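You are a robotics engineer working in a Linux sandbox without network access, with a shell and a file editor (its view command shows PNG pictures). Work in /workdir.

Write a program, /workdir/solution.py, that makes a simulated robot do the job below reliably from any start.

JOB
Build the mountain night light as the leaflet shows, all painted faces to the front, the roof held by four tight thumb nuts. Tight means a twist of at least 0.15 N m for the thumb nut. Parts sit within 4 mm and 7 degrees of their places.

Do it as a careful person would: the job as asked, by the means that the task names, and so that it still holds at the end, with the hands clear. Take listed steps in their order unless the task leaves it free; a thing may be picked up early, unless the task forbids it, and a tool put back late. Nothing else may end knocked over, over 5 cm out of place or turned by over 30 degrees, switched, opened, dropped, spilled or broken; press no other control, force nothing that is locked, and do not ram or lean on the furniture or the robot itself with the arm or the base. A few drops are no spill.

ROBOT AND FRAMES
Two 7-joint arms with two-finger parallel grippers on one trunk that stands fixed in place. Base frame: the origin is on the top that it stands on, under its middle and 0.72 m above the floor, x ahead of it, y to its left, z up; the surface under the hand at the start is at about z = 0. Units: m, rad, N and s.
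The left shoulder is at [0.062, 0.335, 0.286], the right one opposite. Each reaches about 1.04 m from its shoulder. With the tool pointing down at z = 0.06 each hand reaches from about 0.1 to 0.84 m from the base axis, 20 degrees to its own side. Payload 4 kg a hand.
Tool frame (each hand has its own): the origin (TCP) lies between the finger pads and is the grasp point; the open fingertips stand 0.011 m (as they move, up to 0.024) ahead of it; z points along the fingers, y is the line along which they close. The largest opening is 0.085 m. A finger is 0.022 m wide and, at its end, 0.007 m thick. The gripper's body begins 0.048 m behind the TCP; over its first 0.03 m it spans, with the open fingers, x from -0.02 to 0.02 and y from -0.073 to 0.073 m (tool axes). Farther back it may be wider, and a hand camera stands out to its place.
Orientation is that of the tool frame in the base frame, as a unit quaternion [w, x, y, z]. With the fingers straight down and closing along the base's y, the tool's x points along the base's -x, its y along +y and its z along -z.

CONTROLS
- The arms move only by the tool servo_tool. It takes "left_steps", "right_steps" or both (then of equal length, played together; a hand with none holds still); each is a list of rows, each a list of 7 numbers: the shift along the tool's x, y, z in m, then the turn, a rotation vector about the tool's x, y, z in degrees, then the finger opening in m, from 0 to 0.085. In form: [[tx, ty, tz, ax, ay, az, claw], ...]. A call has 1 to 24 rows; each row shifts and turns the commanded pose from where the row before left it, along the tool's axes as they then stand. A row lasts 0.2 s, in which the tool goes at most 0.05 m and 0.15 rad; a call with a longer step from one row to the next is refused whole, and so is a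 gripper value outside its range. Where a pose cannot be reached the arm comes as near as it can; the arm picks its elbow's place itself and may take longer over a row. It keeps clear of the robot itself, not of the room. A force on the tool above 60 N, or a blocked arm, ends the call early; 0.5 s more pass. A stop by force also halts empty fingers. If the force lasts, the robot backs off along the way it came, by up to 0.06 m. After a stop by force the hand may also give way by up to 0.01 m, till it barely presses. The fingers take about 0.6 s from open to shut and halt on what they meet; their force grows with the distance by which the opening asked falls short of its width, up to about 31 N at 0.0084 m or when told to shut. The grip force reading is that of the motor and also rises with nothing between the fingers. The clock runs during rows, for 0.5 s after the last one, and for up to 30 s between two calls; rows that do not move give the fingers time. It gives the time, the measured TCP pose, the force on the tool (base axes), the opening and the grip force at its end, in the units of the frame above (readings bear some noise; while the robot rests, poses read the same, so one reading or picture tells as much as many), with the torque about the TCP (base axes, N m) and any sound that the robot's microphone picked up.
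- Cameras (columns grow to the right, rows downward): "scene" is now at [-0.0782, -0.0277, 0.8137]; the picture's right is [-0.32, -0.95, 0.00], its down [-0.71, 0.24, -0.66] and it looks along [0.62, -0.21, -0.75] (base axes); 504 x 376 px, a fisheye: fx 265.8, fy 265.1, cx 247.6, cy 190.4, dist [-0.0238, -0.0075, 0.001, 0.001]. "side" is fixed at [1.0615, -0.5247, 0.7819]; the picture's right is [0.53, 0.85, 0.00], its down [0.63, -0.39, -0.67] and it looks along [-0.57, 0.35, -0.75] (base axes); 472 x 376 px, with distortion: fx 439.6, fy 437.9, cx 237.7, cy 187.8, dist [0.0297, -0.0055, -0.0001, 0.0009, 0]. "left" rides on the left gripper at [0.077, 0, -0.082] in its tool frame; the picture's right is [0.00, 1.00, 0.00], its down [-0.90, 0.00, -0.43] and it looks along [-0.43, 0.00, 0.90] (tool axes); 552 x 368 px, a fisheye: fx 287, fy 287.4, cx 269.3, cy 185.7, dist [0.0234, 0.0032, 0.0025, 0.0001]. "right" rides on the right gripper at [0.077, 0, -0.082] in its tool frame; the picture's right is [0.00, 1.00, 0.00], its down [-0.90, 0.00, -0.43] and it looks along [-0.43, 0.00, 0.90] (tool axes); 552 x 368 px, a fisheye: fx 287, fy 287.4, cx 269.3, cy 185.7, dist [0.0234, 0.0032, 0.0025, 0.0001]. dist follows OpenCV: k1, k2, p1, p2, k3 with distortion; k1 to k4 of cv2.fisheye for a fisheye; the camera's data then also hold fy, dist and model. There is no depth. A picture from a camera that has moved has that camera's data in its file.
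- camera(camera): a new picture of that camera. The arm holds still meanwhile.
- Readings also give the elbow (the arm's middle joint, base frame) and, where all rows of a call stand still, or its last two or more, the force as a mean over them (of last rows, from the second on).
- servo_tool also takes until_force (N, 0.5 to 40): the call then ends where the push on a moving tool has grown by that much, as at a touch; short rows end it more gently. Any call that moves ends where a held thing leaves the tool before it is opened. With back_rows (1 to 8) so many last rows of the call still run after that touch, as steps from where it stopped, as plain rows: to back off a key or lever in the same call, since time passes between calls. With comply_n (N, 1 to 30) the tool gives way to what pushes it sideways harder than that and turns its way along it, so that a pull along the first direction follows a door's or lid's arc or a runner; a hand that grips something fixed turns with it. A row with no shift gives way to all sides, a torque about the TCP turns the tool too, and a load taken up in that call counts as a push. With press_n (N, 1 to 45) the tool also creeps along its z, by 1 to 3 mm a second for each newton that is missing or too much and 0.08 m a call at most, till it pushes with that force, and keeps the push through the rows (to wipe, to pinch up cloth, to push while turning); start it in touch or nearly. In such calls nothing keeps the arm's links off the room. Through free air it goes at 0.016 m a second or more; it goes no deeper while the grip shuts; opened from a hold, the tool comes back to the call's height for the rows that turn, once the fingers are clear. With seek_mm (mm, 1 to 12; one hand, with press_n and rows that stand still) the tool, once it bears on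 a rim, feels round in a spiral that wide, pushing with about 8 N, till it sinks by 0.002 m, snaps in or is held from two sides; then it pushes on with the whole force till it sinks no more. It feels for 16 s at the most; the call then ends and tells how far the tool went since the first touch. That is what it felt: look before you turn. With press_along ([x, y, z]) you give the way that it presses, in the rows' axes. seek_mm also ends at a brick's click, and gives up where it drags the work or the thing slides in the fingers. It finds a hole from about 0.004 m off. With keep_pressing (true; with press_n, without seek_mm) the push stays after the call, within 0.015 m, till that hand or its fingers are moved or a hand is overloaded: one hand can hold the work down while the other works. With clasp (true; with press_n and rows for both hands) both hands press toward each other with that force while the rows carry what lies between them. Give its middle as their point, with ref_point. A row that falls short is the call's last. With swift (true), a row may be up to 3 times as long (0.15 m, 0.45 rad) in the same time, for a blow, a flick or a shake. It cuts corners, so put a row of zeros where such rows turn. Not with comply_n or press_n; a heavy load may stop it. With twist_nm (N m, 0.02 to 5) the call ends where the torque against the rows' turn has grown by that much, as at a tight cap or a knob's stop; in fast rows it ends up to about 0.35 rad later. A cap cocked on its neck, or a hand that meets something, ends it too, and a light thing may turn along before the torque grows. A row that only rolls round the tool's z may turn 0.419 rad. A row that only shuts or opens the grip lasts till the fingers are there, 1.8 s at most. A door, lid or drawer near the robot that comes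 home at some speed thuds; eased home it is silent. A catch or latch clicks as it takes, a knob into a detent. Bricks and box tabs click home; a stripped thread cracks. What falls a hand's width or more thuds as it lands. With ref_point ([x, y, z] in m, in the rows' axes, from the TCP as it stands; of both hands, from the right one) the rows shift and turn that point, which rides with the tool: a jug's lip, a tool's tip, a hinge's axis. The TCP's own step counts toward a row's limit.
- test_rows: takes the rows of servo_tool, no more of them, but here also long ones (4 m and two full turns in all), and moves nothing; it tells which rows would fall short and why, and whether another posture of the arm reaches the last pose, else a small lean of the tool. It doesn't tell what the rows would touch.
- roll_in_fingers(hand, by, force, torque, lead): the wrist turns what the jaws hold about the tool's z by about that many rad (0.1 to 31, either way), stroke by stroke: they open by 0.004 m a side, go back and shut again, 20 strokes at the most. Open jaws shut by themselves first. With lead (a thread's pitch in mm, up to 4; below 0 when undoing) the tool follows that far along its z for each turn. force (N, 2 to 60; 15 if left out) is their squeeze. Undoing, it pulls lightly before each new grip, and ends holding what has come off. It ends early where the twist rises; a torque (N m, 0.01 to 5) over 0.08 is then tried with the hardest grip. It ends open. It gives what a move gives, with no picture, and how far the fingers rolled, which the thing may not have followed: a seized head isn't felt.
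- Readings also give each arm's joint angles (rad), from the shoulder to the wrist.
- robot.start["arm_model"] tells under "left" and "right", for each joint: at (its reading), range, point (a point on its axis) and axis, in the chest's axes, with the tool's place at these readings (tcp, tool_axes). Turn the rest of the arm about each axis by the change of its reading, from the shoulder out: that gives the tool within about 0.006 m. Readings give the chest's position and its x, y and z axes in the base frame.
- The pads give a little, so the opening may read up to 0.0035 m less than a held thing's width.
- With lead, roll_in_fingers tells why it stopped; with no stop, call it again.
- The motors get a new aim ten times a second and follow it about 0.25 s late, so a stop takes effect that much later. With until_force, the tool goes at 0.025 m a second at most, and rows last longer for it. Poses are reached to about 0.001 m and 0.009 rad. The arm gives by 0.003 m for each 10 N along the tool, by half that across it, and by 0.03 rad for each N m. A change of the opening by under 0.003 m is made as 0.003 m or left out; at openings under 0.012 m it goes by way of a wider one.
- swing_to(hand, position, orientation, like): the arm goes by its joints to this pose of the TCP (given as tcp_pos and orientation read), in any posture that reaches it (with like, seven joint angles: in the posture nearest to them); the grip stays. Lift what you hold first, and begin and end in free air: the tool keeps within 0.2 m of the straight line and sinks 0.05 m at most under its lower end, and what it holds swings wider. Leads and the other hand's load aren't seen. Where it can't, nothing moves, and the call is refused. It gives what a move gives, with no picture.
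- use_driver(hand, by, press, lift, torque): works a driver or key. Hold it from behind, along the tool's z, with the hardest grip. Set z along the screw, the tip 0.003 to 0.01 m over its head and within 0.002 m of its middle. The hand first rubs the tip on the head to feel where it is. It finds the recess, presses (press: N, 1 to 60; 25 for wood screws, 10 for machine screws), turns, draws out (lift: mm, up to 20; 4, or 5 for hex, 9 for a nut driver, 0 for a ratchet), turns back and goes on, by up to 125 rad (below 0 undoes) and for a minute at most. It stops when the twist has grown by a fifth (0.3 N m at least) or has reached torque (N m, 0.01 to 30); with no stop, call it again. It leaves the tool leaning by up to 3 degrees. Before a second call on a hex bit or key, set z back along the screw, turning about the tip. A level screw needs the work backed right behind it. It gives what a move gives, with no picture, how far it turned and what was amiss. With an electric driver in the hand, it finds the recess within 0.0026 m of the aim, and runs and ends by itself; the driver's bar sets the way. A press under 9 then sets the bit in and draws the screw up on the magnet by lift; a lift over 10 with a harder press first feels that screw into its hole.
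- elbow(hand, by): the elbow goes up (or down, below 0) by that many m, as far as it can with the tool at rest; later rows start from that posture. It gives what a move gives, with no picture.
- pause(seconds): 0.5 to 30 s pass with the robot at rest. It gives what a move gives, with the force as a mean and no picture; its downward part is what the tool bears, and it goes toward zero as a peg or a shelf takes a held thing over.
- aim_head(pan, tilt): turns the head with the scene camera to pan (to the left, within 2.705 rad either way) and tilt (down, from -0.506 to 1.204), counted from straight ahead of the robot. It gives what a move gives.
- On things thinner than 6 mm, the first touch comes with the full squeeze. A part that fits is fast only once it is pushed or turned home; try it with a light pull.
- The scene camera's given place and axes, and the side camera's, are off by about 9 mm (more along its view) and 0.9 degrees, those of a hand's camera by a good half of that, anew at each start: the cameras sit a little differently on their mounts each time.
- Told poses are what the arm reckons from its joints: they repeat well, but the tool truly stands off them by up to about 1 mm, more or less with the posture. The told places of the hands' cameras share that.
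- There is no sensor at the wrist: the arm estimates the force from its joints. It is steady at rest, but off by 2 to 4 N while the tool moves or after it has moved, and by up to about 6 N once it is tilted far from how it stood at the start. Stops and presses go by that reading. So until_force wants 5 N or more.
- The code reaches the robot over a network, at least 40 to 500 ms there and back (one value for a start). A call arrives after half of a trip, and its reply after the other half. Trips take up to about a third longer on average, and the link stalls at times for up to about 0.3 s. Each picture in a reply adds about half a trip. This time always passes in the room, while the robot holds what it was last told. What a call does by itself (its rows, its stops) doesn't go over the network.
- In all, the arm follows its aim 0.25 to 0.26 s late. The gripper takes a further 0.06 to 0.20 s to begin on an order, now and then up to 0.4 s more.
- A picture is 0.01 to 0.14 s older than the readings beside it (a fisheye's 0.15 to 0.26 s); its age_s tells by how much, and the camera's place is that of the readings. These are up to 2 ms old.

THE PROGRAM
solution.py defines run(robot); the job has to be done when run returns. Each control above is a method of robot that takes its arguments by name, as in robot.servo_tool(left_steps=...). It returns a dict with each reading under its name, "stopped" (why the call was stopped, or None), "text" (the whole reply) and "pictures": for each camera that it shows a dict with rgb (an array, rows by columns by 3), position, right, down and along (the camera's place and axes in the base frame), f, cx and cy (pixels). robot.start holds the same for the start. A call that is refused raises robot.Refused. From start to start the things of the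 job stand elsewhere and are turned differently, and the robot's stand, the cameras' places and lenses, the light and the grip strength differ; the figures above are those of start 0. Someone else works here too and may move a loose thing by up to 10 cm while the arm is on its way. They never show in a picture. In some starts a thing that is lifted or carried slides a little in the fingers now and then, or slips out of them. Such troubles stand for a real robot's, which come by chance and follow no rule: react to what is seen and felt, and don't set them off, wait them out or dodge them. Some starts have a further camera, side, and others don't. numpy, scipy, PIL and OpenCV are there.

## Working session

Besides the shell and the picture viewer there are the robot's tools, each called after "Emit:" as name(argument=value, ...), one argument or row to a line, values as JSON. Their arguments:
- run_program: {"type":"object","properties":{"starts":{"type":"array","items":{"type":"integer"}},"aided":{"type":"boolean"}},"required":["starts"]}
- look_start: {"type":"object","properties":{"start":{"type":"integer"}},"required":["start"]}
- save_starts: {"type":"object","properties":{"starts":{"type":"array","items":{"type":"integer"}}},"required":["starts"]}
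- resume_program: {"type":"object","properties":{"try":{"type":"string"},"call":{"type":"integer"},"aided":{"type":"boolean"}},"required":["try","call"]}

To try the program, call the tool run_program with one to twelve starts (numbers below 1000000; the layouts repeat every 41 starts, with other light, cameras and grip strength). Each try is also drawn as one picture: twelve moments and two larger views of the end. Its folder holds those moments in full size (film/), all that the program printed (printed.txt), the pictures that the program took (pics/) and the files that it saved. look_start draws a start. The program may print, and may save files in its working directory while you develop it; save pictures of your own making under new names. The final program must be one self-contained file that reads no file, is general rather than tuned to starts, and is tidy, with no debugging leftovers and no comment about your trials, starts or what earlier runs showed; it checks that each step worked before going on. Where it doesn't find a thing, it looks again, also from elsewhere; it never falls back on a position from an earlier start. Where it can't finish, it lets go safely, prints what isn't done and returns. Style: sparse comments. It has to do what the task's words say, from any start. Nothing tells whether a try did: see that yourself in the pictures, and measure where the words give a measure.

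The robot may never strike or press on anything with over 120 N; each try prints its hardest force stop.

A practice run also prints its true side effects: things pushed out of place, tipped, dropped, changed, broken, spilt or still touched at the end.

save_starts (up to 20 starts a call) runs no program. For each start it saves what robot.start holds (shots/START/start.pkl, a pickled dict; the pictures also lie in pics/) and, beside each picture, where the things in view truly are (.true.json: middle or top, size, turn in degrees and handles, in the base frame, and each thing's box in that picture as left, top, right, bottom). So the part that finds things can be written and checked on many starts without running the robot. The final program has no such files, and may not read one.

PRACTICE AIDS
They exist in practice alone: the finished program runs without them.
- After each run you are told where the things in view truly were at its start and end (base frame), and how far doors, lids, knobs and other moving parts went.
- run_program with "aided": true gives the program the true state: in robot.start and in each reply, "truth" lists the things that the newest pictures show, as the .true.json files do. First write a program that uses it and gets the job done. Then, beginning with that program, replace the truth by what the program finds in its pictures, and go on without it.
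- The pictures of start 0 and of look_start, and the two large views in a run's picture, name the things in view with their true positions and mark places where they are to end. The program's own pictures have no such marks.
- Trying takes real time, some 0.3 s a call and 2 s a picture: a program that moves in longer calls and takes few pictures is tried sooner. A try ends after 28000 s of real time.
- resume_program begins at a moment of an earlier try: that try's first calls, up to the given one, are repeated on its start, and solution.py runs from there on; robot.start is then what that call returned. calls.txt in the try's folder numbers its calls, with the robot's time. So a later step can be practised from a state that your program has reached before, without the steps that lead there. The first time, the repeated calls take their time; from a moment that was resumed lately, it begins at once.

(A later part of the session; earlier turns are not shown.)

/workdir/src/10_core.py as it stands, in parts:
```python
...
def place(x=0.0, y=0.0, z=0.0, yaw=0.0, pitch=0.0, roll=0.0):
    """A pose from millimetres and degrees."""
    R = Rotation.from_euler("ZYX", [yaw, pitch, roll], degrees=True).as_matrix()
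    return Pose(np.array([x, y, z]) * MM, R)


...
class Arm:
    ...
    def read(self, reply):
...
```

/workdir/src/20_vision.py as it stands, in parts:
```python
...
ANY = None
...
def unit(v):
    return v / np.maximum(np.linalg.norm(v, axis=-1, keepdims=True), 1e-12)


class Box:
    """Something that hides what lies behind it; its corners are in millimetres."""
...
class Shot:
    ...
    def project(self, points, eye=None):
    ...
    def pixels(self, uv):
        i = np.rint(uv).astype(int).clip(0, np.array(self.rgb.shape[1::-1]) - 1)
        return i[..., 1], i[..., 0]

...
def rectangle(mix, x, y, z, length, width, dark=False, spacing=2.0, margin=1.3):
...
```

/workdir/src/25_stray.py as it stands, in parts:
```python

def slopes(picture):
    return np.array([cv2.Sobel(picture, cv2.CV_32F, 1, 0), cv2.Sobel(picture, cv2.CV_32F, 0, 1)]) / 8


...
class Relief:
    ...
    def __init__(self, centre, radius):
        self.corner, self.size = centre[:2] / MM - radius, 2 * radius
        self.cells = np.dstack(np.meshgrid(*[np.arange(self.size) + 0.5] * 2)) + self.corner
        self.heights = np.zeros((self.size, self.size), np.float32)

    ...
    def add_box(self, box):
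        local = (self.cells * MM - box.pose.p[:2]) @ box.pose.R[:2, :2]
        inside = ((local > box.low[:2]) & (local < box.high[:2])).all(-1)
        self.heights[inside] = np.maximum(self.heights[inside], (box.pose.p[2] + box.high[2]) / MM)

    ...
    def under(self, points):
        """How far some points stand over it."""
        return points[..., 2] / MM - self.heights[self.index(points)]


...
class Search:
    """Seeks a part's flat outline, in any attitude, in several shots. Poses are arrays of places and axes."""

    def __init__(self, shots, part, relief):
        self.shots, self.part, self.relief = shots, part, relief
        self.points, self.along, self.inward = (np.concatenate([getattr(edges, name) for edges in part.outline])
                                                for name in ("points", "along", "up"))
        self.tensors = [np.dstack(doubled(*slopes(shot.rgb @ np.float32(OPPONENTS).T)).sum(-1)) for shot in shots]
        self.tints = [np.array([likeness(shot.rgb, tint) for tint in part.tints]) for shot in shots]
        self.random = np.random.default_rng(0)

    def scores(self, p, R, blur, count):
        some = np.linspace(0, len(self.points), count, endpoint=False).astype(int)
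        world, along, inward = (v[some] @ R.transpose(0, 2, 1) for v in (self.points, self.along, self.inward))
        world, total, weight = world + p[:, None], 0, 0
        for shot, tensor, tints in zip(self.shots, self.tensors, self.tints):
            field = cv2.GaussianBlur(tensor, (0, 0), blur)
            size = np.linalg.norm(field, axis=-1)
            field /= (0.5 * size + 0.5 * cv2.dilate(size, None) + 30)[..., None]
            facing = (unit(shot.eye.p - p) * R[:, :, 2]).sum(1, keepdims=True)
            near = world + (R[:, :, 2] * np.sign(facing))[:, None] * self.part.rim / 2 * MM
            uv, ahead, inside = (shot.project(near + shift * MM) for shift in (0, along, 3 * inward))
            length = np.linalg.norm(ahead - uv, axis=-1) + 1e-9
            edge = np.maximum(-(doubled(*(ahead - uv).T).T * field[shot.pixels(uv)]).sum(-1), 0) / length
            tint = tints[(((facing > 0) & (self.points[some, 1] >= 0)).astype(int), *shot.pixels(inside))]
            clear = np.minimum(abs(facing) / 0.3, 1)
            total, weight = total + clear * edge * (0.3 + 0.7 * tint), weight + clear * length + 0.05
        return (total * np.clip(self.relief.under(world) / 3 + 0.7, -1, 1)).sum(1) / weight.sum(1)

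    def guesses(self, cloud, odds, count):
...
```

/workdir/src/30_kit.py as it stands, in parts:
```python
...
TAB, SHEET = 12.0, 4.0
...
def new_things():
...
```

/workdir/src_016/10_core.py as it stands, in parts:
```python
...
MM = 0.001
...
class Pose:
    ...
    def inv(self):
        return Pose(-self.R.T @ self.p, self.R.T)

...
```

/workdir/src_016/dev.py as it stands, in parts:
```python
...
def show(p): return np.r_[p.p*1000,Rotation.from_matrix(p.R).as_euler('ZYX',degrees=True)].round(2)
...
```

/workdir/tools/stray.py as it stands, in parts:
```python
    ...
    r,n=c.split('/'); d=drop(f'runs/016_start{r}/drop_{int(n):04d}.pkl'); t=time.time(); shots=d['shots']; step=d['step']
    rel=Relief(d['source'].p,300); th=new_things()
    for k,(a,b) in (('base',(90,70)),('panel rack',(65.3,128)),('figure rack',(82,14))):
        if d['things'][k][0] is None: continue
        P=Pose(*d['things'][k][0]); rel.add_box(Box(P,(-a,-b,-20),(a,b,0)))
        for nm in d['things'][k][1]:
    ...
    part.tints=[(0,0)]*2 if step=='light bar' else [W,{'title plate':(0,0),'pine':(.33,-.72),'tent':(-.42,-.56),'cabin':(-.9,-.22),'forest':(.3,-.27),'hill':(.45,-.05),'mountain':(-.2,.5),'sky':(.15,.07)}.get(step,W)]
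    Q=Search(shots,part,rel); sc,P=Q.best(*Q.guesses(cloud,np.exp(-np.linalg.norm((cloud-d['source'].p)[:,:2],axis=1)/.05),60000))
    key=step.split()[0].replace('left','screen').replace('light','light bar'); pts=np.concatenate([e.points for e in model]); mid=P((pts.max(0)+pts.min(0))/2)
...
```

View /workdir/view/a.png

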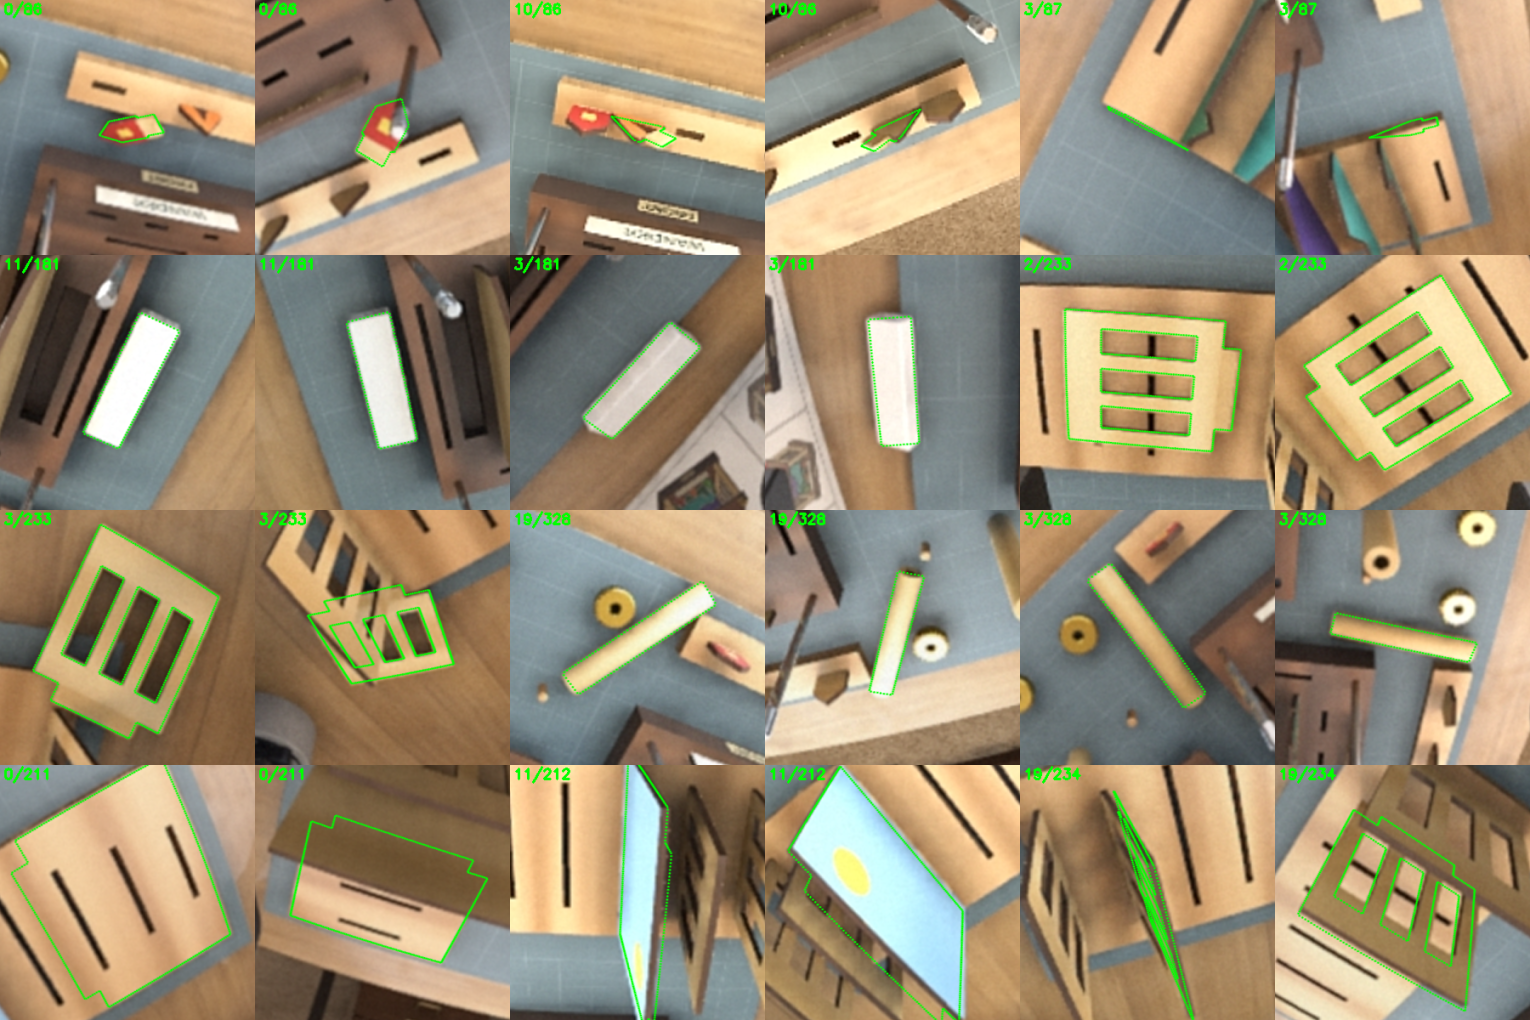

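```bash
cd /workdir && python3 - <<'E'
s=open('src/25_stray.py').read()
s=s.replace('''    def __init__(self, shots, part, relief):
        self.shots, self.part, self.relief = shots, part, relief
''','''    def __init__(self, shots, part, relief=None):
        self.shots, self.part, self.relief = shots, part, relief
''')
s=s.replace('''    def scores(self''','''    def ignore(self, points):
        for shot, tensor in zip(self.shots, self.tensors):
            mask = np.zeros(tensor.shape[:2], np.uint8)
            mask[shot.pixels(shot.project(points))] = 1
            tensor[cv2.dilate(mask, None, iterations=2) > 0] = 0

    def standing(self, seat):
        """The score and the pose of a sheet that stands, or leans a little, with its tab hidden in a seat."""
        poses = [seat * place(0, 0, -TAB / 2, roll=lean) * place(z=TAB / 2) * FACE for lean in np.arange(-9, 9.1, 0.5)]
        score = self.scores(np.array([pose.p for pose in poses]), np.array([pose.R for pose in poses]), 1.1, 90, 0.0)
        return score.max(), poses[score.argmax()]

    def scores(self''')
s=s.replace('''blur, count):
        some = np.linspace(0, len(self.points), count, endpoint=False).astype(int)
''','''blur, count, lowest=-1.0):
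        some = np.linspace(0, len(self.points), count, endpoint=False).astype(int)
        some = some[self.points[some, 1] >= lowest]
''')
s=s.replace('''        return (total * np.clip(self.relief.under(world) / 3 + 0.7, -1, 1)).sum(1) / weight.sum(1)
''','''        if self.relief:
            total = total * np.clip((self.relief.under(world) - 2 * abs(R[:, 2, 2:])) / 3 + 1.1, -1, 1)
        return total.sum(1) / weight.sum(1)
''')
s=s.replace('''

def slopes(''','''

FACE = place(roll=90)


def slopes(''',1)
open('src/25_stray.py','w').write(s)
s=open('tools/stray.py').read()
s=s.replace("th=new_things()","rims=[]")
s=s.replace("rel.add_box(Box(P,(-a,-b,-20),(a,b,0)))","rel.add_box(Box(P,(-a,-b,-20),(a,b,0))); rims+=[P(rectangle(ANY,0,0,z,2*a,2*b,margin=0).points) for z in (0,8-P.p[2]/MM)]")
s=s.replace("Q=Search(shots,part,rel);","st=Search(shots,part).standing(d['source']); print('   stall',round(st[0],2),show(d['source'].inv()*st[1])[5]-90,[round(Search([x],part).standing(d['source'])[0],2) for x in shots],np.array([unit(d['source'].inv()(x.eye.p))[1] for x in shots])); Q=Search(shots,part,rel); Q.ignore(np.vstack(rims));")
open('tools/stray.py','w').write(s)
E
python3 tools/stray.py 0/86 10/86 3/87 2/233 3/233 0/211 11/212 19/234 2/87 4/118 5/86 5/139 7/160 11/87 11/181 | sed 's/np.float64//g'
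```

```text
   stall 0.14 8.5 [(0.09), (0.11), (0.24), (0.21), (0.24)] [-0.25 -0.41 -0.03  0.39  0.3 ]
0/86 cabin 2403 4 8 0.49 err [ 0.3  0.2 -0.4] tilt 105 105 yaw -46 -45.0
   stall 0.11 9.0 [(0.15), (0.12), (0.14), (0.11), (0.17)] [-0.25 -0.41 -0.04  0.39  0.3 ]
10/86 tent 1785 4 8 0.38 err [-30.6 142.3  15.4] tilt 100 119 yaw 73 -174.0
   stall 0.08 2.5 [(0.12), (0.08), (0.05), (0.1), (0.1)] [ 0.3  -0.09 -0.32 -0.01  0.35]
3/87 pine 1908 4 8 0.42 err [-169.   -25.8   27.8] tilt 105 107 yaw 167 -35.0
   stall 0.11 4.5 [(0.16), (0.14), (0.13), (0.15), (0.14)] [ 0.38 -0.02 -0.39 -0.25  0.22]
2/233 left screen 2067 4 8 0.67 err [0.8 0.1 0. ] tilt 90 90 yaw 39 39.0
   stall 0.12 -1.5 [(0.18), (0.13), (0.15), (0.15), (0.15)] [ 0.37 -0.06 -0.41 -0.22  0.26]
3/233 left screen 2056 4 8 0.58 err [0.4 0.5 0.3] tilt 102 103 yaw -67 113.0
   stall 0.47 9.0 [(0.74), (0.45), (0.5), (0.57), (0.5)] [-0.3  -0.17  0.27  0.47  0.13]
0/211 sky 2189 4 8 0.37 err [ 0.8 -1.5 12.5] tilt 173 7 yaw -178 3.0
   stall 0.61 -8.0 [(0.53), (0.7), (0.75), (0.73), (0.54)] [ 0.39 -0.02 -0.4  -0.26  0.23]
11/212 sky 1545 4 8 0.46 err [-1.1  2.3 11.3] tilt 172 7 yaw -134 46.0
   stall 0.47 7.5 [(0.57), (0.5), (0.45), (0.46), (0.46)] [-0.26 -0.03  0.43  0.42  0.04]
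19/234 left screen 1981 4 8 0.39 err [-0.2 -3.2  3.9] tilt 6 7 yaw 1 2.0
   stall 0.44 -0.5 [(0.47), (0.5), (0.59), (0.43), (0.43)] [ 0.33 -0.12 -0.31 -0.16  0.3 ]
2/87 pine 1987 4 7 0.44 err [ 61.8  15.2 -26.3] tilt 91 0 yaw -51 39.0
   stall 0.43 4.0 [(0.4), (0.48), (0.42), (0.51), (0.42)] [-0.2  -0.22  0.26  0.51  0.29]
4/118 forest 4045 4 8 0.3 err [ 3.1 -0.4 10.9] tilt 1 0 yaw 1 4.0
   stall 0.43 0.5 [(0.6), (0.63), (0.36), (0.43), (0.4)] [-0.27 -0.42 -0.02  0.41  0.3 ]
5/86 cabin 2315 4 7 0.34 err [138.   63.5  35.4] tilt 152 0 yaw 17 -1.0
   stall 0.39 4.5 [(0.66), (0.58), (0.44), (0.43), (0.53)] [-0.28 -0.21  0.25  0.52  0.21]
5/139 hill 4283 4 8 0.3 err [ 1.1 -1.5 11. ] tilt 2 0 yaw -3 -2.0
   stall 0.47 0.5 [(0.38), (0.28), (0.65), (0.62), (0.44)] [ 0.39 -0.02 -0.4  -0.26  0.23]
7/160 mountain 1691 4 8 0.28 err [1.  0.  1.6] tilt 2 0 yaw 51 51.0
   stall 0.43 7.0 [(0.47), (0.46), (0.6), (0.56), (0.5)] [ 0.33 -0.13 -0.33 -0.15  0.32]
11/87 tent 3265 4 8 0.36 err [-110.2  138.1   19.5] tilt 102 0 yaw 161 45.0
   stall 0.35 6.5 [(0.59), (0.05), (0.06), (0.04), (0.57)] [ 0.31 -0.18 -0.44 -0.11  0.36]
11/181 light bar 4637 4 9 0.7 err [-0.6  0.5  6.6] tilt 92 90 yaw -136 44.0
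```

```bash
cd /workdir && ls -la . src tools && wc -l src/*
```

```text
.:
total 120
drwxr-xr-x 12 agent agent  4096 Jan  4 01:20 .
drwxr-xr-x 22 root  root   4096 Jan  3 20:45 ..
drwxr-xr-x  2 agent agent  4096 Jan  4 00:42 __pycache__
-rw-r--r--  1 agent agent   679 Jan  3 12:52 ba0.pkl
-rw-r--r--  1 agent agent   437 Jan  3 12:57 cal5.pkl
drwxr-xr-x  2 agent agent  4096 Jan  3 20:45 pics
drwxr-xr-x 51 agent agent  4096 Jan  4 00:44 runs
drwxr-xr-x 40 agent agent  4096 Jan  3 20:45 shots
-rw-r--r--  1 agent agent 55976 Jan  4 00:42 solution.py
drwxr-xr-x  2 agent agent  4096 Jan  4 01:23 src
drwxr-xr-x  2 agent agent  4096 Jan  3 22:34 src_013
drwxr-xr-x  2 agent agent  4096 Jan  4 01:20 src_016
drwxr-xr-x  3 agent agent  4096 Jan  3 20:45 start0
drwxr-xr-x  2 agent agent  4096 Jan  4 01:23 tools
drwxr-xr-x  3 agent agent  4096 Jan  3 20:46 view

src:
total 92
drwxr-xr-x  2 agent agent  4096 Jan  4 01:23 .
drwxr-xr-x 12 agent agent  4096 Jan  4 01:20 ..
-rw-r--r--  1 agent agent  9107 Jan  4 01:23 10_core.py
-rw-r--r--  1 agent agent 14593 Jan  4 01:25 20_vision.py
-rw-r--r--  1 agent agent  8652 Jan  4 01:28 25_stray.py
-rw-r--r--  1 agent agent  6543 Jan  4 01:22 30_kit.py
-rw-r--r--  1 agent agent 21699 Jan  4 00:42 40_job.py
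-rw-r--r--  1 agent agent  7135 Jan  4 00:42 dev.py
-rw-r--r--  1 agent agent  2348 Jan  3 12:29 explore_lib.py

tools:
total 76
drwxr-xr-x  2 agent agent 4096 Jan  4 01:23 .
drwxr-xr-x 12 agent agent 4096 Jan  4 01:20 ..
-rw-r--r--  1 agent agent 4342 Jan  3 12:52 ba0.py
-rwxr-xr-x  1 agent agent  326 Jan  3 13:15 build.sh
-rw-r--r--  1 agent agent 2597 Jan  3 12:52 cam.py
-rw-r--r--  1 agent agent 4381 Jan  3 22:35 fake.py
-rw-r--r--  1 agent agent 1179 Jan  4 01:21 inhand.py
-rw-r--r--  1 agent agent  727 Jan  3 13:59 jumps.py
-rw-r--r--  1 agent agent 1368 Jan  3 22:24 kin.py
-rw-r--r--  1 agent agent  719 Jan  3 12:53 lay.py
-rwxr-xr-x  1 agent agent  218 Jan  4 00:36 lg.sh
-rw-r--r--  1 agent agent  517 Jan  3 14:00 reach.py
-rw-r--r--  1 agent agent 3250 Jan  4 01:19 runs.py
-rw-r--r--  1 agent agent 1138 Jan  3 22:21 slides.py
-rw-r--r--  1 agent agent 2413 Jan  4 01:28 stray.py
-rw-r--r--  1 agent agent  254 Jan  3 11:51 up.py
-rw-r--r--  1 agent agent 1406 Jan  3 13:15 vt.py
  218 src/10_core.py
  300 src/20_vision.py
  152 src/25_stray.py
  125 src/30_kit.py
  454 src/40_job.py
  122 src/dev.py
   45 src/explore_lib.py
 1416 total
```

```bash
cd /workdir && cat src/10_core.py src/30_kit.py
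```

```text
"""Builds the mountain night light in the leaflet's order."""
from contextlib import suppress
from copy import copy

import cv2
import numpy as np
from scipy.ndimage import map_coordinates, maximum_filter
from scipy.optimize import least_squares
from scipy.spatial import KDTree
from scipy.spatial.transform import Rotation

MM = 0.001


class Trouble(Exception):
    """A step did not work."""


class Pose:
    def __init__(self, p=(0, 0, 0), R=None):
        self.p = np.array(p, float)
        self.R = np.eye(3) if R is None else np.array(R, float)

    def __mul__(self, other):
        return Pose(self.p + self.R @ other.p, self.R @ other.R)

    def __call__(self, points):
        return np.asarray(points, float) @ self.R.T + self.p

    def inv(self):
        return Pose(-self.R.T @ self.p, self.R.T)

    def raised(self, millimetres):
        return Pose(self.p + [0, 0, millimetres * MM], self.R)

    def at_height(self, z):
        return Pose([self.p[0], self.p[1], z], self.R)

    @property
    def yaw(self):
        return float(np.degrees(np.arctan2(self.R[1, 0], self.R[0, 0])))


def rotvec(R):
    return Rotation.from_matrix(R).as_rotvec()


def place(x=0.0, y=0.0, z=0.0, yaw=0.0, pitch=0.0, roll=0.0):
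    """A pose from millimetres and degrees."""
    R = Rotation.from_euler("ZYX", [yaw, pitch, roll], degrees=True).as_matrix()
    return Pose(np.array([x, y, z]) * MM, R)


def nudge(v):
    """A small motion: three shifts in millimetres and a rotation vector in degrees."""
    return Pose(np.array(v[:3]) * MM, Rotation.from_rotvec(v[3:], degrees=True).as_matrix())


def apart(a, b):
    """The distance in millimetres and the angle in degrees between two poses."""
    return np.linalg.norm(a.p - b.p) / MM, np.degrees(np.linalg.norm(rotvec(a.R.T @ b.R)))


def wrap(angle, period=360.0):
    return (angle + period / 2) % period - period / 2


DOWN = place(roll=180)
TIP = 24.3
WRIST = np.array([0, 0, -0.3095])
NEAREST, FARTHEST = 0.26, 0.72
UPPER_ARM, FOREARM = 0.42, 0.315
LENS = Pose([0.077, 0, -0.082], np.array([[0, 1, 0], [-0.9026, 0, -0.4304], [-0.4304, 0, 0.9026]]).T)


def tip_at(opening):
    """How far the fingertips stand ahead of the TCP."""
    return 11.0 + 57.15 * (np.sqrt(1 - ((opening / 2 - 5.7) / 57.15) ** 2) - 0.762)


class Arm:
    """One arm. Rows are relative to the commanded pose, so that pose is tracked as `aim`."""

    def __init__(self, robot, side):
        self.robot, self.side = robot, side
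        model = robot.start["arm_model"][side]
        self.shoulder = np.add(robot.start["chest position"], model["point"][1])
        self.sense = np.sign(np.dot(model["axis"][6], model["tool_axes"][2]))
        self.rest = place(380, 560 * np.sign(self.shoulder[1]), 400, 80 * np.sign(self.shoulder[1])) * DOWN
        self.read(robot.start)
        self.aim, self.claw = self.pose, 0.085
        self.mount = None
        self.holding = None

    def read(self, reply):
        get = lambda name: reply[f"{self.side}_{name}"]
        w, x, y, z = get("orientation")
        self.pose = Pose(get("tcp_pos"), Rotation.from_quat([x, y, z, w]).as_matrix())
        self.force = np.array(get("wrist_force"))
        self.twist, self.squeeze = get("torque")[2], get("grasp_force")
        self.joints = np.array(get("joint angles"))
        self.reversed = self.joints[1] < 0 and abs(self.joints[0]) > 1.0
        self.width = get("gripper_width") / MM
        self.reply = reply
        return reply

    def heed(self, shift=0.5, turn=0.2):
        """Draws the aim toward the measured pose, which scatters round the commanded one."""
        off = Rotation.from_rotvec(turn * rotvec(self.aim.R.T @ self.pose.R))
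        self.aim = Pose(self.aim.p + shift * (self.pose.p - self.aim.p), self.aim.R @ off.as_matrix())

    def strain(self, pose):
        """By how many millimetres a pose lies outside the arm's easy reach."""
        span = np.linalg.norm(pose(WRIST) - self.shoulder)
        return max(NEAREST - span, span - FARTHEST, 0.0) / MM

    def within_reach(self, pose, easy=False):
        """The nearest pose of the same height in reach; an easy one also keeps the elbow ahead of the shoulder."""
        way = pose(WRIST) - self.shoulder
        out = np.clip(np.linalg.norm(way), NEAREST, FARTHEST) ** 2 - way[2] ** 2
        if easy:
            out = max(out, (FOREARM + 0.06) ** 2 - (way[2] - UPPER_ARM) ** 2)
        stretch = np.sqrt(out) / np.hypot(*way[:2]) - 1
        return Pose(pose.p + way * [stretch, stretch, 0], pose.R)

    def turn_to(self, goal):
        """The turn about the vertical to a goal, the way round that the wrist allows, and the wrist's angle there."""
        here, there = (np.degrees(np.arctan2(*(pose(WRIST) - self.shoulder)[1::-1])) for pose in (self.aim, goal))
        turn = wrap(goal.yaw - self.aim.yaw)
        joint = np.degrees(self.joints[6]) - self.sense * (turn - wrap(there - here))
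        return turn + self.sense * (joint - wrap(joint)), wrap(joint)

    def rows_to(self, goal, step=40.0, turn=8.0):
        start = self.aim
        spin = rotvec(start.R.T @ goal.R)
        distance, angle = apart(start, goal)
        n = max(1, int(np.ceil(max(distance / step, angle / turn) - 1e-6)))
        rows = []
        for i in range(n):
            R = start.R @ Rotation.from_rotvec(spin * i / n).as_matrix()
            rows.append([*(R.T @ (goal.p - start.p) / n), *np.degrees(spin / n), self.claw])
        self.aim = goal
        return rows

    def rows_round(self, angle, sink=0.0, step=12.0):
        """Rows that roll the tool clockwise about its own axis while it sinks by some millimetres."""
        n = max(1, round(abs(angle) / step))
        self.aim = self.aim * place(z=sink, yaw=angle)
        return [[0, 0, sink * MM / n, 0, 0, angle / n, self.claw]] * n

    def rows_still(self, opening, count=1):
        self.claw = opening * MM
        return [[0, 0, 0, 0, 0, 0, self.claw]] * count

    def send(self, rows, **options):
        """Plays rows and tells whether the touch or twist that was asked for ended them."""
        stopped = ""
        for i in range(0, len(rows), 24):
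            steps = [[float(v) for v in row] for row in rows[i:i + 24]]
            reply = self.read(self.robot.servo_tool(**{f"{self.side}_steps": steps}, **options))
            stopped = reply["stopped"]
            if stopped:
                self.heed(1.0, 0.0 if "as was asked" in stopped else 1.0)
                break
        if self.holding and self.width < self.holding - 2.5:
            self.holding = None
            raise Trouble("it slipped out of the fingers")
        if stopped and "asked" not in stopped:
            raise Trouble(stopped)
        if "out of reach" in self.reply["text"] and max(apart(self.aim, self.pose)) > 2.5:
            self.heed(1.0, 1.0)
            raise Trouble("a pose is out of reach")
        return bool(stopped)

    def move(self, *goals, step=40.0, turn=8.0):
        self.send([row for goal in goals for row in self.rows_to(goal, step, turn)])
        self.heed()

    def feel(self, goal, force, step=1.0):
        """Goes toward a pose and tells whether the tool met something."""
        return self.send(self.rows_to(goal, step), until_force=force)

    def travel(self, goal, height):
        """Rises to `height` millimetres, crosses over to a pose and comes down to it."""
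        start = self.within_reach(self.aim.at_height(max(height * MM, self.aim.p[2])))
        end = self.within_reach(goal.at_height(max(height * MM, goal.p[2])))
        turn = self.turn_to(end)[0]
        lean = rotvec((place(yaw=turn).R @ start.R).T @ end.R)
        way = [Pose(start.p + (end.p - start.p) * s,
                    place(yaw=turn * s).R @ start.R @ Rotation.from_rotvec(lean * s).as_matrix())
               for s in np.linspace(0, 1, 2 + int(abs(turn) / 90))]
        way = [self.aim, *way, goal]
        self.move(*[b for a, b in zip(way, way[1:]) if max(apart(a, b)) > 0.01] or [goal])

    def raise_elbow(self):
        with suppress(self.robot.Refused):
            self.read(self.robot.elbow(hand=self.side, by=0.2))

    def park(self):
        """Goes out of the way, and turns the shoulder back if it has come to face the rear."""
        self.travel(self.rest, 400)
        if self.reversed:
            like = wrap(self.joints * [1, -1, 1, 1, 1, 1, 1] + [np.pi, 0, np.pi, 0, 0, 0, 0], 2 * np.pi)
            quaternion = np.roll(Rotation.from_matrix(self.rest.R).as_quat(), 1)
            with suppress(self.robot.Refused):
                self.read(self.robot.swing_to(hand=self.side, position=self.rest.p.tolist(),
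                                              orientation=quaternion.tolist(), like=like.tolist()))
            self.heed(1.0, 1.0)

    def jaws(self, opening):
        self.holding = None
        self.send(self.rows_still(opening, 3))

    def look(self):
        self.read(self.robot.pause(seconds=0.5))
        self.heed(0.5, 0.3)
        picture = self.robot.camera(camera=self.side)["pictures"][self.side]
        return Shot(picture, self.mount or Pose(), self.pose, self.width)


# The kit, in millimetres. Each thing's frame has x along its length, y to the back and z up.
MAT_TOP, RACK_TOP, BASE_TOP = 8.0, 20.0, 34.0
TAB, SHEET = 12.0, 4.0
ROD_TOP = 116.0
PILLAR_TOP, ROOF_TOP, NUT_TOP = 100.0, 105.0, 119.0
RODS = [(-78, 58), (78, 58), (-78, -58), (78, -58)]
SLOTS = {"title plate": (0, -60, 50, 3.6), "pine": (-42, -39, 11, 3.6), "tent": (0, -39, 16, 3.6),
         "cabin": (40, -39, 20, 3.6), "forest": (0, -18, 62, 3.6), "hill": (0, 2, 74, 3.6),
         "mountain": (0, 22, 86, 3.6), "light bar": (0, 40.5, 90.5, 15.4), "sky": (0, 59, 98, 3.6),
         "left screen": (-78, 0, 3.6, 56), "right screen": (78, 0, 3.6, 56)}


def base_model(filled=(), rim=True):
    slots = [rectangle(LIGHT, x, y, 0, a, b, dark=True) for name, (x, y, a, b) in SLOTS.items() if name not in filled]
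    return slots + ([rectangle(WARM, 0, 0, 0, 180, 140, spacing=3.0, margin=4.0)] if rim else [])


def roof_model(z=0.0):
    return [rectangle(WARM, 0, 0, z, 180, 140, spacing=3.0, margin=4.0),
            rectangle(LIGHT, 0, 0, z + 22, 70, 14, margin=3.0)]


class Thing:
    """Something that is found by the edges on its top. It looks the same after a turn of `symmetry` degrees."""

    def __init__(self, name, model, top, symmetry, pose=None):
        self.name, self.model, self.top, self.symmetry, self.pose = name, model, top, symmetry, pose
        self.load = {}

    def blockers(self, pose):
        return [Box(pose * place_, low, high) for place_, low, high in self.load.values()]


def grip(x=0.0, z=0.0, lean=0.0, yaw=0.0):
    """The tool's pose on a part, with the fingertips at x, z. A positive lean raises the camera."""
    return place(x, 0, z, yaw, -lean) * DOWN * place(z=-TIP)


LEANS = (0, 4, -4, 8, -8, 12, -12, 16, 20)


def grips(x, z, leans=LEANS, yaws=(0, 180)):
    return [grip(x, z, lean, yaw) for yaw in yaws for lean in leans]


class Part:
    """Something that is carried. The jaws read `width` on it, and it reaches `hang` below its frame."""

    def __init__(self, width, length, depth, hang, height=0.0):
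        self.width, self.hang, self.height = width, hang, height
        self.box = (-length / 2, -depth / 2, -hang), (length / 2, depth / 2, height)


BAR, PILLAR, ROOF, NUT = Part(15, 90, 16, 26), Part(16, 16, 16, 100), Part(14, 180, 140, 5, 22), Part(22.7, 24, 24, 14)


class Sheet(Part):
    """A part with a tab. Its frame lies in the middle of its shoulder."""

    def __init__(self, name, rack, stall, skyline, holds, windows=()):
        self.name, self.rack, self.stall, self.holds = name, rack, place(*stall), holds
        x, y, length, width = SLOTS[name]
        self.slot = place(x, y, yaw=0 if length > width else 90)
        (half, height), tab = np.max(skyline, 0), max(length, width) / 2
        foot = [(half, 0), (tab, 0), (tab, -11.2), (-tab, -11.2), (-tab, 0), (-half, 0)]
        self.model = [lines(ANY, corners + corners[:1]) for corners in (skyline + foot, *windows)]
        super().__init__(SHEET, 2 * half, 2 * SHEET, TAB, height)


SCREEN = [(-45, 98), (45, 98)]
WINDOWS = [[(x - 8, 16), (x - 8, 75), (x + 8, 75), (x + 8, 16)] for x in (-26, 0, 26)]
SHEETS = {sheet.name: sheet for sheet in (
    Sheet("title plate", "panel rack", (0, -113), [(-50, 16), (50, 16)],
          [grip(side * x, z, lean, yaw) for side, yaw in ((1, 0), (-1, 180))
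           for x, z, lean in ((18, 5.5, 13), (26, 6, 16), (32, 6, 18), (38, 6.5, 22))]),
    Sheet("pine", "figure rack", (-60, 0), [(-9, 10), (0, 42), (9, 10)], grips(0, 18, (-4, 4, -6, 6))),
    Sheet("tent", "figure rack", (-2, 0), [(-14, 4), (0, 30), (14, 4)], grips(0, 14, (4, -4))),
    Sheet("cabin", "figure rack", (58, 0), [(-12, 19), (0, 31), (12, 19)], grips(0, 16, (6, -6, 8, -8))),
    Sheet("forest", "panel rack", (0, -76), [(-64, 16), (-62, 16), (-51, 46), (-41, 16), (-31, 38), (-23, 16),
                                             (41, 16), (50, 42), (59, 16), (64, 16)],
          grips(-21, 6, (0, 4, -4)) + [grip(-22 - lean / 5, 7 + lean / 10, lean, 180) for lean in (8, 12, 16, 20, 24)]),
    Sheet("hill", "panel rack", (0, -39), [(-64, 24), (-42, 38), (-16, 30), (30, 56), (64, 30)], grips(15, 30)),
    Sheet("mountain", "panel rack", (0, -2), [(-64, 45), (-26, 80), (4, 53), (25, 63), (64, 35)], grips(-24, 58)),
    Sheet("sky", "panel rack", (0, 35), [(-64, 98), (64, 98)], grips(0, 72)),
    Sheet("left screen", "panel rack", (0, 74), SCREEN, grips(0, 72), WINDOWS),
    Sheet("right screen", "panel rack", (0, 113), SCREEN, grips(0, 72), WINDOWS))}


def new_things():
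    holes = [circle(WARM, x, y, 0, 7.2, dark=True, count=12) for x, y in RODS]
    lights = [circle(BLUE, x, 0, 0, 6, dark=True, count=10) for x in (-34, -17, 0, 17, 34)]
    things = {thing.name: thing for thing in (
        Thing("base", base_model(), BASE_TOP, 360),
        Thing("panel rack", [rectangle(WARM, 0, 0, 0, 130.5, 256, spacing=3.0, margin=3.0)], RACK_TOP, 180),
        Thing("figure rack", [rectangle(WARM, 0, 0, 0, 164, 28, margin=2.0)], RACK_TOP, 180),
        Thing("light bar", [rectangle(BLUE, 0, 0, 0, 89.5, 15, margin=2.5), *lights], MAT_TOP + BAR.hang, 180),
        Thing("pillar", [circle(LIGHT, 0, 0, 0, 7.0, dark=True, count=16), circle(WARM, 0, 0, 0, 16)],
              MAT_TOP + PILLAR.hang, 0),
        Thing("roof", roof_model() + holes, RACK_TOP + ROOF.hang, 180),
        Thing("nut", [circle(WARM, 0, 0, 0, 6.8, dark=True, count=16), circle(WARM, 0, 0, 0, 22.4, count=32)],
              MAT_TOP + NUT.hang, 0))}
    for sheet in SHEETS.values():
        things[sheet.rack].load[sheet.name] = (sheet.stall, *sheet.box)
    return things


HAND = (((-20, -44, -80), (20, 44, -14)), ((-14, -67, -95), (14, 67, -45)), ((-38, -40, -250), (38, 40, -90)),
        ((37, -19, -135), (97, 19, -80)), ((-56, -25, -135), (-37, 25, -80)))
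FINGER = [lines(LIGHT, [(-7, 34), (-7, 5), (7, 5), (7, 34)], 7.0, 1.0),
          lines(ANY, [(-10.8, 34), (-10.8, 2), (-8, -1), (8, -1), (10.8, 2), (10.8, 34)], 5.0, 1.0),
          circle(LIGHT, 0, 23, 13, 2.8, dark=True, count=10)]


def gap(tool, points):
    """The least distance in millimetres between some points and the hand behind its fingers."""
    points = tool.inv()(points) / MM
    return min(np.linalg.norm(points - np.clip(points, low, high), axis=1).min() for low, high in HAND)


def post(x, y, top, radius):
    """Points on an upright cylinder."""
    return np.array([(x + radius * np.cos(a), y + radius * np.sin(a), z)
                     for a in np.arange(8) * np.pi / 4 for z in np.arange(top, 20, -8.0)]) * MM
```

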